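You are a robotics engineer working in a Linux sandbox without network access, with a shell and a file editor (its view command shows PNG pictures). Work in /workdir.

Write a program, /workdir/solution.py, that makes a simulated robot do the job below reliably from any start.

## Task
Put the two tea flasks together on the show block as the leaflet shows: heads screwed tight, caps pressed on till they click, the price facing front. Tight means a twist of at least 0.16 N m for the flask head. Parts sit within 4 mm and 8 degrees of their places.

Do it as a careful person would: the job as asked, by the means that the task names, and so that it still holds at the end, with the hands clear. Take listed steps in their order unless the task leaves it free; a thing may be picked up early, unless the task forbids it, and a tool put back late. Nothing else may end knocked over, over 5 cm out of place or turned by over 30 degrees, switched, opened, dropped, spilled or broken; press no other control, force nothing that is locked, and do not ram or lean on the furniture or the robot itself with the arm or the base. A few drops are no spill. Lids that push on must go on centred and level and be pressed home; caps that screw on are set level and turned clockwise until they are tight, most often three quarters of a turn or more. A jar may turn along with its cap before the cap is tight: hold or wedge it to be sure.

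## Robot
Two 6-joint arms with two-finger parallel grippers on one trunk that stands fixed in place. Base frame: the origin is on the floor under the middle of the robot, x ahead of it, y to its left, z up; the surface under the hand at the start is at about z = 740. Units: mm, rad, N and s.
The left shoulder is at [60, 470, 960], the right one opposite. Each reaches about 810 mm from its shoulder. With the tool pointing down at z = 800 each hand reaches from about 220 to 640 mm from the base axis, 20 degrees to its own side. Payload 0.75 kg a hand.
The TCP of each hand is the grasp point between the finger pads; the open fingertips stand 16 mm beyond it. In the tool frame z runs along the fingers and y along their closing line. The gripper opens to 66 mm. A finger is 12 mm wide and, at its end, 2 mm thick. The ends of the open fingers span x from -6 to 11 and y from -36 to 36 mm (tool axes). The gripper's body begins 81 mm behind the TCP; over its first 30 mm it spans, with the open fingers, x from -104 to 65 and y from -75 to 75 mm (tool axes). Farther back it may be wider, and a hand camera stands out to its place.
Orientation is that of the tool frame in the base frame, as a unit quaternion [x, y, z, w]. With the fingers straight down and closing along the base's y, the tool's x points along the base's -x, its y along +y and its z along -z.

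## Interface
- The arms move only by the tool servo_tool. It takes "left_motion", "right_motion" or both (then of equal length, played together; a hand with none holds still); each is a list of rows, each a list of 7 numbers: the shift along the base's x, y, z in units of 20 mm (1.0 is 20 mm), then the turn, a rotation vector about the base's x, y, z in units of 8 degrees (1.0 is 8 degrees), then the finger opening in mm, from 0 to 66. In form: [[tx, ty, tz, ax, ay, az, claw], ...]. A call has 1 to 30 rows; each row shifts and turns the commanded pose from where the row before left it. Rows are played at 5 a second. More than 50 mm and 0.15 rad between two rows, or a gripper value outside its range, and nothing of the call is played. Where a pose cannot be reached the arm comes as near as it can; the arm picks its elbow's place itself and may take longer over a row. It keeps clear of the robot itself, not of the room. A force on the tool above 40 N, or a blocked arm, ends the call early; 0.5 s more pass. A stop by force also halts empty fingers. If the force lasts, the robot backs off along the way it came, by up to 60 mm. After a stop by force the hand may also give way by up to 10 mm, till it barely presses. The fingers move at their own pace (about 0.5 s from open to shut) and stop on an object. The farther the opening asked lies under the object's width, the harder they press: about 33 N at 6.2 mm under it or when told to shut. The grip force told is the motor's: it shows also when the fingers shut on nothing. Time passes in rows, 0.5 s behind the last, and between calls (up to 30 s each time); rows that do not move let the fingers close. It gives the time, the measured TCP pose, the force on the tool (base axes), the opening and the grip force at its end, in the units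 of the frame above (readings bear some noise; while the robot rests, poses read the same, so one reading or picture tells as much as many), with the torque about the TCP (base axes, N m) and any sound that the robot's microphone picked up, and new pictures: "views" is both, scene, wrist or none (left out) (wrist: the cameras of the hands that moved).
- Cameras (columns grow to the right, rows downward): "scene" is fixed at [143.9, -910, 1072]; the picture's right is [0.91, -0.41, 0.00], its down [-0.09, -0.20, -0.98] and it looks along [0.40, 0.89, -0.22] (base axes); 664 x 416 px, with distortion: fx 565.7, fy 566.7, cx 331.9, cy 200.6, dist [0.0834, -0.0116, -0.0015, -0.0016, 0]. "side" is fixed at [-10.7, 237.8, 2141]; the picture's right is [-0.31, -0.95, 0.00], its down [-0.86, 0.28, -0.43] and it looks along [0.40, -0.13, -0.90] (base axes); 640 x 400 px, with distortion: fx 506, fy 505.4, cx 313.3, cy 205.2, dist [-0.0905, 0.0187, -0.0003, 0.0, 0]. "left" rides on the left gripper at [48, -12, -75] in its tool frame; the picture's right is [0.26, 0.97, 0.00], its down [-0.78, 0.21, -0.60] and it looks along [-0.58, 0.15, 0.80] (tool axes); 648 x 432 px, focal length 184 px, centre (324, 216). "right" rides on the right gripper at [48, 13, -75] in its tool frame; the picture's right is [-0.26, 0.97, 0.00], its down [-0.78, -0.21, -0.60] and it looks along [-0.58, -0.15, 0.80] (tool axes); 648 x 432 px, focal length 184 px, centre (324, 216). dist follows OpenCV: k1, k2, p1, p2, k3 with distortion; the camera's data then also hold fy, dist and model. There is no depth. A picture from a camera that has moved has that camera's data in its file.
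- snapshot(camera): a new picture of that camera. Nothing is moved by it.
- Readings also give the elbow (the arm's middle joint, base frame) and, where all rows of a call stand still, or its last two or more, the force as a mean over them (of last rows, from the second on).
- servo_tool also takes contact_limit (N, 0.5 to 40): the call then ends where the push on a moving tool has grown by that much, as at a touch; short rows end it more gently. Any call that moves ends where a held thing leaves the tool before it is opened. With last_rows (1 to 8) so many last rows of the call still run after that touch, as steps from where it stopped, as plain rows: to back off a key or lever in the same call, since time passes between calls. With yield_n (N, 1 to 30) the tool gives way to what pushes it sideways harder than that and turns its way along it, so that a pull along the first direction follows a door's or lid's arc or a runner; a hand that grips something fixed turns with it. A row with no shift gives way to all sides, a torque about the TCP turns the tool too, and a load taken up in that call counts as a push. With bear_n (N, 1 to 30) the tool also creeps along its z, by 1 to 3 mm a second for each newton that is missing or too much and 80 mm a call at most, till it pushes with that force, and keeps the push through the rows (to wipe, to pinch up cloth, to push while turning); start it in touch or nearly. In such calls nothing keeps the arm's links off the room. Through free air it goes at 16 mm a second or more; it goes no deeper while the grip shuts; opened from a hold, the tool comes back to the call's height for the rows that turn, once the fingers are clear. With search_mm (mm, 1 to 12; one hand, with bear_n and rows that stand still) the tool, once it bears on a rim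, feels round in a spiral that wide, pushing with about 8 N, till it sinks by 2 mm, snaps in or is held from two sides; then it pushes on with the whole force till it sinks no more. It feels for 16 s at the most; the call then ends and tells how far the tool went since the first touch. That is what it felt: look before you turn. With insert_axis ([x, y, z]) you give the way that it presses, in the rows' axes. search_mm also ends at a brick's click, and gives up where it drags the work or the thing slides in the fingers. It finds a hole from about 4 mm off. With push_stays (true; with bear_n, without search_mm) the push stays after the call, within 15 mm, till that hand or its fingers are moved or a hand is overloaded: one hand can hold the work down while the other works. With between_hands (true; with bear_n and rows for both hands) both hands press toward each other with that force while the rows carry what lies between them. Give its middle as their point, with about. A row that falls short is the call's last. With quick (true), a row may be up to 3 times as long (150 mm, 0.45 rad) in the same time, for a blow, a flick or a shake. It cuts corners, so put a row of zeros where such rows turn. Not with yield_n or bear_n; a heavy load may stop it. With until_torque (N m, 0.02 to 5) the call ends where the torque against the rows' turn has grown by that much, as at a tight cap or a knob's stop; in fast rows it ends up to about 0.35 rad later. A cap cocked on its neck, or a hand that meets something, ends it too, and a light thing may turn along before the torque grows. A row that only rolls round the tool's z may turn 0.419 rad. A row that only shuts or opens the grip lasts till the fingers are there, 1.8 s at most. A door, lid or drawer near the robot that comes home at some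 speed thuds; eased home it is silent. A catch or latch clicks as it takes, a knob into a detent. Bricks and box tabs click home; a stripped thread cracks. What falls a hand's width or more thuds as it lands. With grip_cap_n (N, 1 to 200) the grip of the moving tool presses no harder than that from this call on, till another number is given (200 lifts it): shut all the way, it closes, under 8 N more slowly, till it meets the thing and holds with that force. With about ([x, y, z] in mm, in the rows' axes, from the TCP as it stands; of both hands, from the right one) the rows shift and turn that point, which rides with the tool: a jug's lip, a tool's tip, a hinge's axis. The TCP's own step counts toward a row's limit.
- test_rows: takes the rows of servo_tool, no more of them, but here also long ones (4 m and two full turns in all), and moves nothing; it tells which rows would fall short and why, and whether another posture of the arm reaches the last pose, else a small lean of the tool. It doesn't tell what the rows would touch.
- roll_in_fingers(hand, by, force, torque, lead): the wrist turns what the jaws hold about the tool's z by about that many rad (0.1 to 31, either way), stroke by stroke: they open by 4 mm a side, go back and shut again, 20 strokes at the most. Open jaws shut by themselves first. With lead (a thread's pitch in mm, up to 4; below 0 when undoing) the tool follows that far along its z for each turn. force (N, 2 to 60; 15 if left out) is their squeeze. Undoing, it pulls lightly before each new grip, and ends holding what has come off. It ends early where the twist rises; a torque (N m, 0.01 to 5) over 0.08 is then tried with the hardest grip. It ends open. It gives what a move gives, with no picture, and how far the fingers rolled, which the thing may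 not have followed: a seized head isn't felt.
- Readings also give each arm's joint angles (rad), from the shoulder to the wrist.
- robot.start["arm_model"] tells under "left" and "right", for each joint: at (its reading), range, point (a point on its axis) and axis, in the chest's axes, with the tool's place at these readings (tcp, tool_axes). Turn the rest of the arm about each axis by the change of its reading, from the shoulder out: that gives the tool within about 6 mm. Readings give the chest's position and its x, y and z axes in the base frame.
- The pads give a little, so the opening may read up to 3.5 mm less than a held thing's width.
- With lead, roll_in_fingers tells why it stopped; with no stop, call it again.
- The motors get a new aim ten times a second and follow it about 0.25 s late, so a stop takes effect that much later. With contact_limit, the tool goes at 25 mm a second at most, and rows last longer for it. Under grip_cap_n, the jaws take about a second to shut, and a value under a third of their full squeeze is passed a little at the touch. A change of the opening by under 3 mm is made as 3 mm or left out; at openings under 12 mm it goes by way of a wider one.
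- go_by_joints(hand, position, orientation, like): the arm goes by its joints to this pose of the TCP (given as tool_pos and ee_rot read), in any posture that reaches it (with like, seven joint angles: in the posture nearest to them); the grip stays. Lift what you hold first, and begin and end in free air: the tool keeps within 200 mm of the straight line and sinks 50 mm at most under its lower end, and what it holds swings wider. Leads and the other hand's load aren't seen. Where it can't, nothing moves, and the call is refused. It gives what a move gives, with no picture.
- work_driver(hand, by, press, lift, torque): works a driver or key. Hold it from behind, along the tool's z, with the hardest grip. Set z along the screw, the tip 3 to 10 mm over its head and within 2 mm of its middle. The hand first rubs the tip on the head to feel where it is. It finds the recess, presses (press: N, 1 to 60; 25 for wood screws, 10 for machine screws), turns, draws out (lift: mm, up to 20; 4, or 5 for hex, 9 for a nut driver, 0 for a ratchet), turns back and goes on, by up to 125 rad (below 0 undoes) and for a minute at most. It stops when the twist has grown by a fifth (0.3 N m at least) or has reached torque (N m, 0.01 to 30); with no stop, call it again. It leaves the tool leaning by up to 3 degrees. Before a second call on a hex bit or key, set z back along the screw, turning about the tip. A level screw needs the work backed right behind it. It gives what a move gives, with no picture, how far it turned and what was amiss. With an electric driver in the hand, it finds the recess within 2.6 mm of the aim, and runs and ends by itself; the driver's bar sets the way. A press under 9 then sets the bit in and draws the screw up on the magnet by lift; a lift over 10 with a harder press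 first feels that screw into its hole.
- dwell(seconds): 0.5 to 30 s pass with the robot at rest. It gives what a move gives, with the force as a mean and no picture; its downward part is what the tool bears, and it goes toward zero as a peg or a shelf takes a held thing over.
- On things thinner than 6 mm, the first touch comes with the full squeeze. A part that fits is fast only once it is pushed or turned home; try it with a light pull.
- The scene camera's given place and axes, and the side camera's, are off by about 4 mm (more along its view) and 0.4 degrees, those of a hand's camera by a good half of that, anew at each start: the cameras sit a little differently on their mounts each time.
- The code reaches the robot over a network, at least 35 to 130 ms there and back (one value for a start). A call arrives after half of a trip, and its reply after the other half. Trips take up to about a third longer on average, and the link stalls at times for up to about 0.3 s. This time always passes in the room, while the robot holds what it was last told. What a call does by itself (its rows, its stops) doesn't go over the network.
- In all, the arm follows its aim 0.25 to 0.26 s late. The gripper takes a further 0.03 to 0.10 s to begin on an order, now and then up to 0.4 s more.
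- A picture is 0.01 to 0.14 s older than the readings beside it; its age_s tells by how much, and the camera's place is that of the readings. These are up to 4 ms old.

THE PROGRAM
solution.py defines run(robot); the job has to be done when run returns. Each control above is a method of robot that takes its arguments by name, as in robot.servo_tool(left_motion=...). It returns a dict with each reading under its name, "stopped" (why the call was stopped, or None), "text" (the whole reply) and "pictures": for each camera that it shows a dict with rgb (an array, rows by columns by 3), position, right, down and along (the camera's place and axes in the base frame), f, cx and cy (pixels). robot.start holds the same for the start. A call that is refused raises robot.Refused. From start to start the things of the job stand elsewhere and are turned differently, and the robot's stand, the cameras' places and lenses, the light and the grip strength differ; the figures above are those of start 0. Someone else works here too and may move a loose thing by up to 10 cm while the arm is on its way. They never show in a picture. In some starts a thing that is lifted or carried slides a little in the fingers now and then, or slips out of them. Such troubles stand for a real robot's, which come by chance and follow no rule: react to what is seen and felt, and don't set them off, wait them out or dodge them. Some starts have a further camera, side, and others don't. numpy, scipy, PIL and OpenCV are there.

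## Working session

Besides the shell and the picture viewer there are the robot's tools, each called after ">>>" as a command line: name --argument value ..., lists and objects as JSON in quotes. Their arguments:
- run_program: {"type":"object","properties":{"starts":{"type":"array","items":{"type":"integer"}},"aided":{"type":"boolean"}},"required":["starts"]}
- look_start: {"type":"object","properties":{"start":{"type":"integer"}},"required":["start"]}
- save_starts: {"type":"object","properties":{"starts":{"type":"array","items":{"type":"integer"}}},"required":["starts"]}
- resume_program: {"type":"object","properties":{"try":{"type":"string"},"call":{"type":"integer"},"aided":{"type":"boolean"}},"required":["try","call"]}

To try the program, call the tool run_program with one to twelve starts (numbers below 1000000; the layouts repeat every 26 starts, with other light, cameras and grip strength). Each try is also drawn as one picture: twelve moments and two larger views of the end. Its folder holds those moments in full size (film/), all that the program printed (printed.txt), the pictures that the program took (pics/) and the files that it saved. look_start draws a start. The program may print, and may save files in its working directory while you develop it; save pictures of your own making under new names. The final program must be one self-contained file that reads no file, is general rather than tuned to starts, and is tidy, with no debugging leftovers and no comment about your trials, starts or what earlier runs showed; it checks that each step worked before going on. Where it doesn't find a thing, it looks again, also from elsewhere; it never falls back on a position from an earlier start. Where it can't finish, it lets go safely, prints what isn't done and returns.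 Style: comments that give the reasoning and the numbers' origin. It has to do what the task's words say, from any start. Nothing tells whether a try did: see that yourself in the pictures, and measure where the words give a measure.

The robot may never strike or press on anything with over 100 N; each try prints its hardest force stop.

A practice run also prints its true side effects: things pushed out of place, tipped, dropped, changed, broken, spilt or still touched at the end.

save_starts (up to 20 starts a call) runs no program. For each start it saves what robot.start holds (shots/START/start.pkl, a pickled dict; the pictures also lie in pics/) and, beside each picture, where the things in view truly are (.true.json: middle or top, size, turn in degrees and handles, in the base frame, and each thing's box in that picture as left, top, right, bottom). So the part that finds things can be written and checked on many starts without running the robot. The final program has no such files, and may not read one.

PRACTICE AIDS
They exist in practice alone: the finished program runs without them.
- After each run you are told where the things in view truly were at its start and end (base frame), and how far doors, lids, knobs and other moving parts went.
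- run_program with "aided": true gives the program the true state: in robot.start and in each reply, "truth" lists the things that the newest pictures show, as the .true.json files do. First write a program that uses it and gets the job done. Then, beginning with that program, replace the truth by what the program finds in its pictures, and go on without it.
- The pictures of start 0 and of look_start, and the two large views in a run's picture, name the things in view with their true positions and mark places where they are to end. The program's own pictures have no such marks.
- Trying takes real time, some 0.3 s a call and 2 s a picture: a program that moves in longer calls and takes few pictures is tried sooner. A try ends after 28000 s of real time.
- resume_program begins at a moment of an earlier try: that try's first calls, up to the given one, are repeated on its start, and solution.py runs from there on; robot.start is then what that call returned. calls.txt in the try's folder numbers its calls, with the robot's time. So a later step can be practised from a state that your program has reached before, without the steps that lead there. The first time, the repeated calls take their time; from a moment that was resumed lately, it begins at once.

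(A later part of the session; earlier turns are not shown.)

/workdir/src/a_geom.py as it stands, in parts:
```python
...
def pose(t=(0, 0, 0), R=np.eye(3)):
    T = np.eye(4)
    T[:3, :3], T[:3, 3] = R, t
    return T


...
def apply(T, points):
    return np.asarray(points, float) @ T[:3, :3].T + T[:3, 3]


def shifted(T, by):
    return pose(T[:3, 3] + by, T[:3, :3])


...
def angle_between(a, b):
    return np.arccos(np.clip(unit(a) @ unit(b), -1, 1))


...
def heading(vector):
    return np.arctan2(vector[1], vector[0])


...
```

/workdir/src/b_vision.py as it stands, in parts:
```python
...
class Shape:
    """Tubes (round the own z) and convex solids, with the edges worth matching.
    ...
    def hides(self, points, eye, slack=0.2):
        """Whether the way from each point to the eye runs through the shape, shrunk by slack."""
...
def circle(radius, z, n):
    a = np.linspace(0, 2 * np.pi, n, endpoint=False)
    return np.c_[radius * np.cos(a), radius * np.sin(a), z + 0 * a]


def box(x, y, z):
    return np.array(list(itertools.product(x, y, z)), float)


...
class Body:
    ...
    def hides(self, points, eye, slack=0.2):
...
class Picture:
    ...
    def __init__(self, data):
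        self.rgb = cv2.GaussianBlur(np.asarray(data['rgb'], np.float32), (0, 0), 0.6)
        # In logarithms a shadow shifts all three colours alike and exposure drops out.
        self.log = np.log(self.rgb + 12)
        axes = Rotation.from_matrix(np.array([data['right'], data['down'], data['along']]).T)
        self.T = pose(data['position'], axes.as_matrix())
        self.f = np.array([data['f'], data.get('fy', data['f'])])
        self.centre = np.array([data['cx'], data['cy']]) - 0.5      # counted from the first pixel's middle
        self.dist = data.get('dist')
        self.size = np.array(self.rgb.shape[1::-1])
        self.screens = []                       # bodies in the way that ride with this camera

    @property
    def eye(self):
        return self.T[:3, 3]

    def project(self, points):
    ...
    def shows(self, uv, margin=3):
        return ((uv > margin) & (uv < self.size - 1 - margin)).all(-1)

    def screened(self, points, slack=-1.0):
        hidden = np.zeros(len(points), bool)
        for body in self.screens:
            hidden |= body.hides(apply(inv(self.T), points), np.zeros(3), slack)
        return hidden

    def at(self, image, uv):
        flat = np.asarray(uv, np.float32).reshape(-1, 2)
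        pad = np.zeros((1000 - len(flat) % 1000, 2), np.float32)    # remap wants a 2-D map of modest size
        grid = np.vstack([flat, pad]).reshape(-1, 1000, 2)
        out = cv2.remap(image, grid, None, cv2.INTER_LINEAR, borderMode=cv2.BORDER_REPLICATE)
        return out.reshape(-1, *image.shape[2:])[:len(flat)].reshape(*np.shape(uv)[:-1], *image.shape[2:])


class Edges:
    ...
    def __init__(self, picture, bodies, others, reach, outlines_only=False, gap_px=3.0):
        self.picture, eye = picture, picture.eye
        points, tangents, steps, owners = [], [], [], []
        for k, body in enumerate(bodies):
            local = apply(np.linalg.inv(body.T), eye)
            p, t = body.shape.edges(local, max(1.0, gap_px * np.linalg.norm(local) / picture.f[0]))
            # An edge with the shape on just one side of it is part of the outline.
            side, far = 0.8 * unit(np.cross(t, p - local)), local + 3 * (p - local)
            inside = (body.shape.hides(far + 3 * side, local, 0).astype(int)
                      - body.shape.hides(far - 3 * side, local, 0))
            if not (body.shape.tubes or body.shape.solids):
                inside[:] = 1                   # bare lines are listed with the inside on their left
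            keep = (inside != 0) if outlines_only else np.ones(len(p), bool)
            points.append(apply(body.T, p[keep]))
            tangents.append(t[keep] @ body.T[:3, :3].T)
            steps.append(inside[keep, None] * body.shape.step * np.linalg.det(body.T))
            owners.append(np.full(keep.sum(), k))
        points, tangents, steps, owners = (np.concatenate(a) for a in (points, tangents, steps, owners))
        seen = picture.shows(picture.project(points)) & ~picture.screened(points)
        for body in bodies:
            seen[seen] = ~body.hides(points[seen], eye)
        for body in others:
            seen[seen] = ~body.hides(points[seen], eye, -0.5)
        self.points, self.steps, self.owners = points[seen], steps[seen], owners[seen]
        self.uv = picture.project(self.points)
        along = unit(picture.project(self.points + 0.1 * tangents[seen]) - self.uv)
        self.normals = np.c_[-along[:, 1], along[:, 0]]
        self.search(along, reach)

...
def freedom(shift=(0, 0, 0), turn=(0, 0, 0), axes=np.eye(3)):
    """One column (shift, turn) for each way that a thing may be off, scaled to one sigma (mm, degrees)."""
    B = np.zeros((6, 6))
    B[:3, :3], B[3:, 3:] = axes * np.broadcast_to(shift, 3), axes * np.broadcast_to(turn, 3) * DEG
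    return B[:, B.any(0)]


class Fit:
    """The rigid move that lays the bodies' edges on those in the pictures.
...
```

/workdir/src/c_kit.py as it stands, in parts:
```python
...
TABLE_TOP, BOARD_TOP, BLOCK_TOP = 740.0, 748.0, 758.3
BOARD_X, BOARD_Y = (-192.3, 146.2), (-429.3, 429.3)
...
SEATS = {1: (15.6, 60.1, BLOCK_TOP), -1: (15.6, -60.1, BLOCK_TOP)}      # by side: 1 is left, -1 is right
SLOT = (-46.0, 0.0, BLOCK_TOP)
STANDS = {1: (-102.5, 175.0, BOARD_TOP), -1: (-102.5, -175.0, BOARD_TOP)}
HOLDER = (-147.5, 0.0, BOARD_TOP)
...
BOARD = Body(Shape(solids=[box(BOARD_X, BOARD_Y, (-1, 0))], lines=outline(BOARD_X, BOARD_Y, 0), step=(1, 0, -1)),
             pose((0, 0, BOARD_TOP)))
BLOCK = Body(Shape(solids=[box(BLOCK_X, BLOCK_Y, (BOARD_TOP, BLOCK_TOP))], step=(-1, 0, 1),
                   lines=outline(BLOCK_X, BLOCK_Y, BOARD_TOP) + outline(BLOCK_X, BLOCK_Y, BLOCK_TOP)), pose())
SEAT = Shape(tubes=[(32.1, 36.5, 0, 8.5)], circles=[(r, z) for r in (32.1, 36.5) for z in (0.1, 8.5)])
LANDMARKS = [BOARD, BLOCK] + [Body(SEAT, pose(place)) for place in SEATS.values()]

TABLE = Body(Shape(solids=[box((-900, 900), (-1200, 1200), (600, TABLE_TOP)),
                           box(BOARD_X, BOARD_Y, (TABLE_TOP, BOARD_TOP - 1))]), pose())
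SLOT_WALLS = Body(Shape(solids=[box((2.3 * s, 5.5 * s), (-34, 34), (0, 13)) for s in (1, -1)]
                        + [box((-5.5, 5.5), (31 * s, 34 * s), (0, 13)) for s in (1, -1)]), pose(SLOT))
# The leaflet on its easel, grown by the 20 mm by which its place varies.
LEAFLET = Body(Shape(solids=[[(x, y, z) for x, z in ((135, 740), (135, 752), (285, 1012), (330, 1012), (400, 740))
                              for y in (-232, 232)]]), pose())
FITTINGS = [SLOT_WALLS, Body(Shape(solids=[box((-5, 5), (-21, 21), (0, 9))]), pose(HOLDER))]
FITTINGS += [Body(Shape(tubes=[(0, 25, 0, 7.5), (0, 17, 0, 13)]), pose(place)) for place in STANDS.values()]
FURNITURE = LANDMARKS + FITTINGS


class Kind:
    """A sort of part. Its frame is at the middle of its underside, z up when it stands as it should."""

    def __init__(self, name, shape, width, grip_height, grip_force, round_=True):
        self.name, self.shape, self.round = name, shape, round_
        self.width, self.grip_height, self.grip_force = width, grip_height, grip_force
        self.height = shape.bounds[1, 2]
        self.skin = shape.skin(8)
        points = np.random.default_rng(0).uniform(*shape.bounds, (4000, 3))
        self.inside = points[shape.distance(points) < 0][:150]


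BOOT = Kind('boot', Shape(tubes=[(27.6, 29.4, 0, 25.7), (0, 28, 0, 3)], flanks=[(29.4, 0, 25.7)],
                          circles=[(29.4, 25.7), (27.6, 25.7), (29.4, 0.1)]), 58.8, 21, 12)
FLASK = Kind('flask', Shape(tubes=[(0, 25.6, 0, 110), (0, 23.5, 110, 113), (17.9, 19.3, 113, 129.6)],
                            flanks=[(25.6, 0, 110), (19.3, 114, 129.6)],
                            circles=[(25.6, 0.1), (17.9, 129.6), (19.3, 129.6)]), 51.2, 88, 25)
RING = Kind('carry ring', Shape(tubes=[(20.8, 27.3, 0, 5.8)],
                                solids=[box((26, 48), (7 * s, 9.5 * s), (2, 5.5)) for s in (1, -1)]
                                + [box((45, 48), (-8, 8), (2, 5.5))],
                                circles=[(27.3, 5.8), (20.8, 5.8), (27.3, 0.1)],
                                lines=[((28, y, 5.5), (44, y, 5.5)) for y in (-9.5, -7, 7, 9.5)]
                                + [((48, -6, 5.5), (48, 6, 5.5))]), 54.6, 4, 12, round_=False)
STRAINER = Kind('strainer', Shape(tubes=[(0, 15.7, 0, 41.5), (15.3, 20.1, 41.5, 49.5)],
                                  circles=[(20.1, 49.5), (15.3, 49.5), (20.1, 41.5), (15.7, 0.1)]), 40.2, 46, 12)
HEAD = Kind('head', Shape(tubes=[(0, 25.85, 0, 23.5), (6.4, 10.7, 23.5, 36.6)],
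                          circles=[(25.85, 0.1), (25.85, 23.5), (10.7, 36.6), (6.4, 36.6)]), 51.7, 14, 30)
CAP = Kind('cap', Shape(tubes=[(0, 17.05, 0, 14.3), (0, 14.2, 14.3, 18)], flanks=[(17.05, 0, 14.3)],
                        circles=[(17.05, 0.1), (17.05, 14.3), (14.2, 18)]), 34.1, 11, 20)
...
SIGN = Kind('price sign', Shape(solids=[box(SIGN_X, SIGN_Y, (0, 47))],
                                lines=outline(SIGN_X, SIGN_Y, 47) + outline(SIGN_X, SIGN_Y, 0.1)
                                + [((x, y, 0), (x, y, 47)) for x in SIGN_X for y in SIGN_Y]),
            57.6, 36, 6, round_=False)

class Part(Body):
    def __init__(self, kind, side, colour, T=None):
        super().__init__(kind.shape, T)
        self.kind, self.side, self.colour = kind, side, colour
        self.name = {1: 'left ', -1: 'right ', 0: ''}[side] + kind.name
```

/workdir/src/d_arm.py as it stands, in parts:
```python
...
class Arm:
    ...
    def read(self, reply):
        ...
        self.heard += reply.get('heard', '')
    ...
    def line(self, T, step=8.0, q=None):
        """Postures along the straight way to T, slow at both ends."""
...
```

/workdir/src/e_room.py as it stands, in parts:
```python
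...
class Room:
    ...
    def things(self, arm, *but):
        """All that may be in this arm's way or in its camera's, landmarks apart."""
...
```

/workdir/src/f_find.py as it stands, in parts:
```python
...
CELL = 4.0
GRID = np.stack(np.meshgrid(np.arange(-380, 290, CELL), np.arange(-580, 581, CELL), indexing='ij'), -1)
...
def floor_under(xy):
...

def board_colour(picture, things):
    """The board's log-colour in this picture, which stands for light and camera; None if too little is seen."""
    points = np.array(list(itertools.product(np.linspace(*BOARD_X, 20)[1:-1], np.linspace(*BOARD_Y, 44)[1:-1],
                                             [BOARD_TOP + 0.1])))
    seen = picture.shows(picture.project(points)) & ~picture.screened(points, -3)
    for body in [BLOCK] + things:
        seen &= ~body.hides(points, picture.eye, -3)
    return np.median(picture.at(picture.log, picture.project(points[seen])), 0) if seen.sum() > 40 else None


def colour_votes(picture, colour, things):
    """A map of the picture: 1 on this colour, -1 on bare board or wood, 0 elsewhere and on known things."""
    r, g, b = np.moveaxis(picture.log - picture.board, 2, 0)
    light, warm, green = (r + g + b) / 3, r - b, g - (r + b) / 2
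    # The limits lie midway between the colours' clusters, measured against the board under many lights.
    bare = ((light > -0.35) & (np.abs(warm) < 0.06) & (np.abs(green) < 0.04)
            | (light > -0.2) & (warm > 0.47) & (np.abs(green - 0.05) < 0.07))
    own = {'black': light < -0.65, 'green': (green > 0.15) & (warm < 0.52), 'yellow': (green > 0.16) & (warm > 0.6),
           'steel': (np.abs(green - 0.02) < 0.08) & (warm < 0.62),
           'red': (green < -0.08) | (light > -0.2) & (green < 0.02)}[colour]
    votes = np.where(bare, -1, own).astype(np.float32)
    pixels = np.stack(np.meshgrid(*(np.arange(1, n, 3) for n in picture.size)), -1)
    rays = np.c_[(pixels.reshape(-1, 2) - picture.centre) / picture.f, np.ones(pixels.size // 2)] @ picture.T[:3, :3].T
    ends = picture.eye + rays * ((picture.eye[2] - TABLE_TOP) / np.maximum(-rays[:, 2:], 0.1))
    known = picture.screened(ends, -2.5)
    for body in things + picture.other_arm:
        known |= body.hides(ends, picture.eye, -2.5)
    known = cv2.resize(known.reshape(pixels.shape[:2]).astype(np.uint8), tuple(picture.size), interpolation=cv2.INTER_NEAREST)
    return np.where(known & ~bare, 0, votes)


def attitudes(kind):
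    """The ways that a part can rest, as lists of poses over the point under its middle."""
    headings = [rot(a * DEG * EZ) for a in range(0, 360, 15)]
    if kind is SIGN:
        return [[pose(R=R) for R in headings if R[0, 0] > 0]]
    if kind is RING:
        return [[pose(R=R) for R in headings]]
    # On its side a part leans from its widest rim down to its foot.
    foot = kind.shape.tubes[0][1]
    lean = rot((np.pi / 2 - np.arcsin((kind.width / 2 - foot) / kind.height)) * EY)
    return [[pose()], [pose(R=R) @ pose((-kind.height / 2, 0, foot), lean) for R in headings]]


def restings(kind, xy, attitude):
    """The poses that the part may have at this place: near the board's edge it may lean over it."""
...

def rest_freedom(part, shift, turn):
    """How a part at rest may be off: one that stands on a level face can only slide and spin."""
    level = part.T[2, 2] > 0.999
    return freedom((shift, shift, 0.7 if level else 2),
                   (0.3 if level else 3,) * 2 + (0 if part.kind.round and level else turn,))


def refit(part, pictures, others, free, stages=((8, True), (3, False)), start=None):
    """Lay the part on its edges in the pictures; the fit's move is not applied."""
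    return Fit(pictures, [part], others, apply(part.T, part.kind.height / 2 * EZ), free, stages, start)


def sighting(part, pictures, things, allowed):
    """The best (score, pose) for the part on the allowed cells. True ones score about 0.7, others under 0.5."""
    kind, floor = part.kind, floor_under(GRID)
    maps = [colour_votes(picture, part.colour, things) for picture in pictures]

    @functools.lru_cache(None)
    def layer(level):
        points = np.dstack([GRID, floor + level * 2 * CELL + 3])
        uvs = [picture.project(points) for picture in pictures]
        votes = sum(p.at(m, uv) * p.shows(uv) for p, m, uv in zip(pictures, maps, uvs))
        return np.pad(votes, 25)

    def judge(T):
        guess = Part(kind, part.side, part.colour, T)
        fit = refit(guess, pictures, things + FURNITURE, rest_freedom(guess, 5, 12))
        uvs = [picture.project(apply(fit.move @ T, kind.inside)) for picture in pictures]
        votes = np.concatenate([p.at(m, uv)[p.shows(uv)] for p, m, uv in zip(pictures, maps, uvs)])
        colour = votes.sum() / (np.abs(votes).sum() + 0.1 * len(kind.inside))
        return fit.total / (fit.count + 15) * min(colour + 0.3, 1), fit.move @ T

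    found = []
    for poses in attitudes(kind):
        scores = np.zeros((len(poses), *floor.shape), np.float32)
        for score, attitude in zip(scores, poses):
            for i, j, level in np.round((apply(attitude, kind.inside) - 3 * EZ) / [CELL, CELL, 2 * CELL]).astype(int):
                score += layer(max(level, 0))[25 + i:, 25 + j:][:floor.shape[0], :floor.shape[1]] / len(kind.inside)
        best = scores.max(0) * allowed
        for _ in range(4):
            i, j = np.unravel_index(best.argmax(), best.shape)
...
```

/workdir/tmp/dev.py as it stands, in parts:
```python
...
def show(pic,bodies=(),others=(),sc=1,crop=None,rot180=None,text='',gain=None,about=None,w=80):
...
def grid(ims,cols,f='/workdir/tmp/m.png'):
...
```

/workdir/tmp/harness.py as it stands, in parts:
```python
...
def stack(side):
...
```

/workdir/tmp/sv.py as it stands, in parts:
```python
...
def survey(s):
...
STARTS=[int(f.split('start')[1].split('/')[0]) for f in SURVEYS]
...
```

```bash
cd /workdir; python3 - <<'E'
s=open('src/c_kit.py').read()
a=s.index("SEAT = Shape("); b=s.index("class Kind:")
s=s[:a]+'''SEAT = Shape(tubes=[(32.1, 36.5, 0, 8.5)], circles=[(r, z) for r in (32.1, 36.5) for z in (0.1, 8.5)])
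SLOT_WALLS = Shape(solids=[box((2.3 * s, 5.5 * s), (-34, 34), (0, 13)) for s in (1, -1)]
                   + [box((-5.5, 5.5), (31 * s, 34 * s), (0, 13)) for s in (1, -1)])
SHOW_BLOCK = [BLOCK, Body(SLOT_WALLS, pose(SLOT))] + [Body(SEAT, pose(place)) for place in SEATS.values()]

TABLE = Body(Shape(solids=[box((-900, 900), (-1200, 1200), (600, TABLE_TOP)),
                           box(BOARD_X, BOARD_Y, (TABLE_TOP, BOARD_TOP - 1))]), pose())
# The leaflet on its easel, grown by the 20 mm by which its place varies.
LEAFLET = Body(Shape(solids=[[(x, y, z) for x, z in ((135, 740), (135, 752), (285, 1012), (330, 1012), (400, 740))
                              for y in (-232, 232)]]), pose())
FITTINGS = [Body(Shape(solids=[box((-5, 5), (-21, 21), (0, 9))]), pose(HOLDER))]
FITTINGS += [Body(Shape(tubes=[(0, 25, 0, 7.5), (0, 17, 0, 13)]), pose(place)) for place in STANDS.values()]


'''+s[b:]
s=s[:s.index("class Part(Body):")]+'''# In the leaflet's order: what each part goes on (None: the block), how high over that one's
# underside it ends, and how far it sinks from where it can first touch.
STACK = {BOOT: (None, 1.7, 6.8), FLASK: (BOOT, 4.0, 21.7), RING: (FLASK, 112.0, 17.6), STRAINER: (FLASK, 88.0, 41.6),
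         HEAD: (FLASK, 124.0, 13.6), CAP: (HEAD, 26.3, 10.3), SIGN: (None, 1.7, 11.3)}
HEAD_DOWN, CAP_DOWN = 119.5, 24.5       # the same heights once screwed tight and clicked on


class Part(Body):
    def __init__(self, kind, side, colour, T=None):
        super().__init__(kind.shape, T)
        self.kind, self.side, self.colour = kind, side, colour
        self.name = {1: 'left ', -1: 'right ', 0: ''}[side] + kind.name
        self.placed = self.finished = False
        self.setbacks = 0

    def at(self, T):
        return Part(self.kind, self.side, self.colour, T)

    @property
    def middle(self):
        return apply(self.T, self.kind.height / 2 * EZ)
'''
open('src/c_kit.py','w').write(s)

s=open('src/f_find.py').read()
a=s.index("def colour_votes"); b=s.index("def attitudes")
s=s[:a]+'''@functools.lru_cache(24)
def colour_votes(picture, colour):
    """A map of the picture: 1 on this colour, -1 on bare board or wood, 0 elsewhere."""
    r, g, b = np.moveaxis(picture.log - picture.board, 2, 0)
    light, warm, green = (r + g + b) / 3, r - b, g - (r + b) / 2
    # The limits lie midway between the colours' clusters, measured against the board under many lights.
    bare = ((light > -0.35) & (np.abs(warm) < 0.06) & (np.abs(green) < 0.04)
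            | (light > -0.2) & (warm > 0.47) & (np.abs(green - 0.05) < 0.07))
    own = {'black': light < -0.65, 'green': (green > 0.15) & (warm < 0.52), 'yellow': (green > 0.16) & (warm > 0.6),
           'steel': (np.abs(green - 0.02) < 0.08) & (warm < 0.62),
           'red': (green < -0.08) | (light > -0.2) & (green < 0.02)}[colour]
    return np.where(bare, -1, own).astype(np.float32)


def covered(picture, things):
    """A map of the picture: where it shows the robot or one of these things."""
    pixels = np.stack(np.meshgrid(*(np.arange(1, n, 3) for n in picture.size)), -1)
    rays = np.c_[(pixels.reshape(-1, 2) - picture.centre) / picture.f, np.ones(pixels.size // 2)] @ picture.T[:3, :3].T
    ends = picture.eye + rays * ((picture.eye[2] - TABLE_TOP) / np.maximum(-rays[:, 2:], 0.1))
    known = ~picture.sees(ends, things, -2.5)
    return cv2.resize(known.reshape(pixels.shape[:2]).astype(np.uint8), tuple(picture.size),
                      interpolation=cv2.INTER_NEAREST) > 0


'''+s[b:]
a=s.index("def board_colour"); b=s.index("@functools.lru_cache(24)")
s=s[:a]+'''def board_colour(picture, things):
    """The board's log-colour in this picture, which stands for light and camera; None if too little is seen."""
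    points = np.array(list(itertools.product(np.linspace(*BOARD_X, 20)[1:-1], np.linspace(*BOARD_Y, 44)[1:-1],
                                             [BOARD_TOP + 0.1])))
    seen = points[picture.sees(points, things, -3)]
    return np.median(picture.at(picture.log, picture.project(seen)), 0) if len(seen) > 40 else None


'''+s[b:]
s=s[:s.index("def rest_freedom")]+'''def rest_freedom(part, shift, turn):
    """How a part at rest may be off: one that stands on a level face can only slide and spin."""
    level = part.T[2, 2] > 0.999
    return freedom((shift, shift, 0.7 if level else 2),
                   (0.3 if level else 3,) * 2 + (0 if part.kind.round and level else turn,))


def judge(part, pictures, things, free, about=None, outlines_first=True):
    """Lay the part on the edges near its pose: (score, pose). The score is the share of its edges
    that are found, less where its colour is missing; true poses get about 0.7, others under 0.45."""
    fit = Fit(pictures, [part], things, part.middle if about is None else about, free, ((8, outlines_first), (3, False)))
    points = apply(fit.move @ part.T, part.kind.inside)
    votes = np.concatenate([p.at(colour_votes(p, part.colour), p.project(points[p.sees(points, things)]))
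                            for p in pictures])
    colour = votes.sum() / (np.abs(votes).sum() + 0.1 * len(votes) + 1)
    return fit.total / (fit.count + 10) * min(colour + 0.3, 1), fit.move @ part.T


def best_of(sightings, enough=0.62):
    """The best of some (score, pose), which are worked out only until one is good enough."""
    best = 0, None
    for sighting in sightings:
        best = max(best, sighting, key=lambda s: s[0])
        if best[0] > enough:
            break
    return best


def sightings_near(part, pictures, things, free, spread=6):
    """Fits from the part's pose and, as one may catch on a shadow, from some places round it."""
    for by in np.vstack([np.zeros(3), circle(spread, 0, 5)]):
        for outlines_first in (True, False):
            yield judge(part.at(shifted(part.T, by)), pictures, things, free, outlines_first=outlines_first)


def search(part, pictures, things, allowed):
    """The best (score, pose) for the part on the allowed cells, among things that are known to be others."""
    kind, floor = part.kind, floor_under(GRID)
    maps = [np.minimum(colour_votes(picture, part.colour), ~covered(picture, things)) for picture in pictures]

    @functools.lru_cache(None)
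    def layer(level):
        points = np.dstack([GRID, floor + level * 2 * CELL + 3])
        uvs = [picture.project(points) for picture in pictures]
        votes = sum(p.at(m, uv) * p.shows(uv) for p, m, uv in zip(pictures, maps, uvs))
        return np.pad(votes, 25)

    def rough_sightings(poses):
        scores = np.zeros((len(poses), *floor.shape), np.float32)
        for score, attitude in zip(scores, poses):
            for i, j, level in np.round((apply(attitude, kind.inside) - 3 * EZ) / [CELL, CELL, 2 * CELL]).astype(int):
                score += layer(max(level, 0))[25 + i:, 25 + j:][:floor.shape[0], :floor.shape[1]] / len(kind.inside)
        best = scores.max(0) * allowed
        for _ in range(4):
            i, j = np.unravel_index(best.argmax(), best.shape)
            if best[i, j] < 0.3:
                return
            best[np.linalg.norm(GRID - GRID[i, j], axis=2) < 45] = 0
            k = scores[:, i, j].argmax()
            # A colour blob hardly tells how a lying part is turned, nor its two ends apart.
            tries = poses[k % 2::2] if abs(poses[k][2, 2]) < 0.9 else [poses[k]]
            guesses = [part.at(T) for attitude in tries for T in restings(kind, GRID[i, j], attitude)]
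            yield best_of((judge(guess, pictures, things, rest_freedom(guess, 5, 12)) for guess in guesses), 1)

    def sightings():
        for poses in attitudes(kind):
            for score, T in rough_sightings(poses):
                yield score, T
                if score > 0.15:
                    yield from sightings_near(part.at(T), pictures, things, rest_freedom(part.at(T), 5, 12), 8)

    return best_of(sightings())
'''
open('src/f_find.py','w').write(s)

s=open('src/b_vision.py').read()
a=s.index("    def screened(self"); b=s.index("    def at(self, image")
s=s[:a]+'''    def sees(self, points, things=(), slack=-0.5):
        """Whether the points are in the picture, and behind neither the robot nor the things."""
        seen = self.shows(self.project(points))
        for body in self.screens:
            seen[seen] = ~body.hides(apply(inv(self.T), points[seen]), np.zeros(3), min(slack, -1.0))
        for body in [*things, *self.other_arm]:
            seen[seen] = ~body.hides(points[seen], self.eye, slack)
        return seen

'''+s[b:]
s=s.replace("""        self.screens = []                       # bodies in the way that ride with this camera
""","""        self.screens, self.other_arm = [], []   # the robot's bodies in the way; the first ride with this camera
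""").replace("""        seen = picture.shows(picture.project(points)) & ~picture.screened(points)
        for body in bodies:
            seen[seen] = ~body.hides(points[seen], eye)
        for body in others:
            seen[seen] = ~body.hides(points[seen], eye, -0.5)
""","""        seen = picture.sees(points, others)
        for body in bodies:
            seen[seen] = ~body.hides(points[seen], eye)
""")
open('src/b_vision.py','w').write(s)
E
cat > tmp/t20.py <<'E'
exec(open('/workdir/tmp/sv.py').read())
np.set_printoptions(precision=1,suppress=True,linewidth=200)
for s in [int(a) for a in sys.argv[1:]] or STARTS:
    pics,th,K=survey(s); t0=time.time()
    fit=[LEAFLET]+[Body(Shape(solids=[box((-200,175),(-700,700),(0,880))]),pose(-K))]+FITTINGS+SHOW_BLOCK
    for p in pics:
        p.other_arm=p.other; p.board=board_colour(p,fit)
        for _ in range(1):
            f=Fit([p],[BOARD]+SHOW_BLOCK,fit[:5],p.eye,freedom(2,0.7),((6,True),(3,False))); p.T=inv(f.move)@p.T
    parts=[];line=[]
    for kind in (FLASK,HEAD,BOOT,RING,CAP,SIGN,STRAINER):
        for side in ((0,) if kind is SIGN else (1,-1)):
            col={RING:'yellow',CAP:'yellow',STRAINER:'steel',SIGN:'red'}.get(kind) or ('black' if side>0 else 'green')
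            part=Part(kind,side,col)
            sc,part.T=search(part,[p for p in pics if p.side!=-side],fit+parts,GRID[...,1]*side>-30)
            if part.T is None: line.append(f'{part.name} NONE');continue
            parts.append(part)
            c=apply(part.T,kind.height/2*EZ+(10.5*EX if kind is RING else 0))
            _,_,tc,t=[x for x in th if x[0] is kind and x[1]==side][0]
            tilt=angle_between(part.T[:3,2],EZ)/DEG
            bad=np.linalg.norm((c-tc)[:2])>3 or abs(tilt-t['tilt'])>4 or abs(c[2]-tc[2])>3
            if bad or sc<.55: line.append(f"{kind.name.split()[-1][:2]}{side} {sc*100:.0f}"+(f" !{c-tc} t{tilt:.0f}/{t['tilt']}" if bad else '')+(f' h{heading(part.T[:3,2])/DEG:.0f}' if tilt>45 else ''))
    print(s,f'{time.time()-t0:.0f}s',' '.join(line),flush=True)
E
mv src/g_hands.py tmp/g_old.py
export OMP_NUM_THREADS=1 OPENBLAS_NUM_THREADS=1; (timeout 570 python3 tmp/t20.py 29 33 38 40 34 36 > tmp/o1.txt 2>&1 & timeout 570 python3 tmp/t20.py 41 42 43 45 47 48 50 > tmp/o2.txt 2>&1; wait); cat tmp/o1.txt tmp/o2.txt
```

```text
29 5s left carry ring NONE right carry ring NONE
33 10s left carry ring NONE right carry ring NONE
38 8s left carry ring NONE right carry ring NONE
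40 14s fl1 72 ![ 3.5  1.  -1.2] t0/0 bo1 67 ![ 1.2  2.  -2.4] t12/0 left carry ring NONE right carry ring NONE st-1 53
34 8s bo1 77 ![-0.4 -2.2  4.5] t15/16 left carry ring NONE right carry ring NONE
36 10s left carry ring NONE right carry ring NONE si0 24 ![ 343.  -260.    -8.6] t0/0 st-1 56 ![ 1.4 -2.6 -4.2] t84/85 h1
41 5s left carry ring NONE right carry ring NONE
42 5s left carry ring NONE right carry ring NONE
43 9s left carry ring NONE right carry ring NONE st1 51
45 12s bo1 67 ![ 1.4  1.8 -3.7] t12/12 left carry ring NONE right carry ring NONE
47 6s fl1 72 ![ 3.1  1.2 -1.7] t0/0 left carry ring NONE right carry ring NONE
48 8s left carry ring NONE right carry ring NONE
50 6s left carry ring NONE right carry ring NONE
```

```bash
cd /workdir; python3 - <<'E'
s=open('src/f_find.py').read()
s=s.replace('''def search(part, pictures, things, allowed):
    """The best (score, pose) for the part on the allowed cells, among things that are known to be others."""
    kind, floor = part.kind, floor_under(GRID)
    maps = [np.minimum(colour_votes(picture, part.colour), ~covered(picture, things)) for picture in pictures]
''','''def search(part, pictures, coloured, wooden, allowed):
    """The best (score, pose) for the part on the allowed cells; other coloured things get no votes."""
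    kind, floor, things = part.kind, floor_under(GRID), coloured + wooden
    maps = [np.minimum(colour_votes(picture, part.colour), ~covered(picture, coloured)) for picture in pictures]
''')
open('src/f_find.py','w').write(s)
E
sed -i 's/fit+parts,GRID/fit[:2]+parts,fit[2:],GRID/' tmp/t20.py
export OMP_NUM_THREADS=1 OPENBLAS_NUM_THREADS=1; (timeout 570 python3 tmp/t20.py 26 27 28 29 30 31 32 33 34 35 36 37 > tmp/o1.txt 2>&1 & timeout 570 python3 tmp/t20.py 38 39 40 41 42 43 44 45 46 47 48 50 > tmp/o2.txt 2>&1; wait); cat tmp/o1.txt tmp/o2.txt
```

```text
26 14s 
27 9s 
28 8s 
29 4s 
30 6s 
31 4s 
32 4s 
33 9s 
34 6s bo1 77 ![-0.4 -2.2  4.5] t15/16
35 13s 
36 10s 
37 7s 
38 7s 
39 9s 
40 14s fl1 72 ![ 3.5  1.  -1.2] t0/0 bo1 67 ![ 1.2  2.  -2.4] t12/0 st-1 53
41 4s right carry ring NONE
42 4s 
43 9s st1 51
44 5s 
45 11s bo1 67 ![ 1.4  1.8 -3.7] t12/12
46 5s 
47 5s fl1 72 ![ 3.1  1.2 -1.7] t0/0
48 6s 
50 5s 
```

```bash
cd /workdir; cat > tmp/t22.py <<'E'
exec(open('/workdir/tmp/sv.py').read())
ims=[]
for s in STARTS:
    pics,th,K=survey(s)
    print(s,[(t['yaw']) for k,_,c,t in th if k in (SIGN,RING)],end='; ')
    c=[c for k,_,c,t in th if k is SIGN][0]
    if s in(26,27,30,33,41,46):
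        for p in (pics[3],pics[2]): ims.append(show(p,sc=2.5,about=c+(40,0,0),w=60,text=s))
grid(ims,4)
E
python3 tmp/t22.py
```

```text
26 [0.0, 0.0, -90.0]; 27 [0.0, 0.0, -90.0]; 28 [0.0, 0.0, -90.0]; 29 [0.0, 0.0, -90.0]; 30 [0.0, 0.0, -90.0]; 31 [0.0, 0.0, -90.0]; 32 [0.0, 0.0, -90.0]; 33 [0.0, 0.0, -90.0]; 34 [0.0, 0.0, -90.0]; 35 [0.0, 0.0, -90.0]; 36 [0.0, 0.0, -90.0]; 37 [0.0, 0.0, -90.0]; 38 [0.0, 0.0, -90.0]; 39 [0.0, 0.0, -90.0]; 40 [0.0, 0.0, -90.0]; 41 [0.0, 0.0, -90.0]; 42 [0.0, 0.0, -90.0]; 43 [0.0, 0.0, -90.0]; 44 [0.0, 0.0, -90.0]; 45 [0.0, 0.0, -90.0]; 46 [0.0, 0.0, -90.0]; 47 [0.0, 0.0, -90.0]; 48 [0.0, 0.0, -90.0]; 50 [0.0, 0.0, -90.0]; 
```

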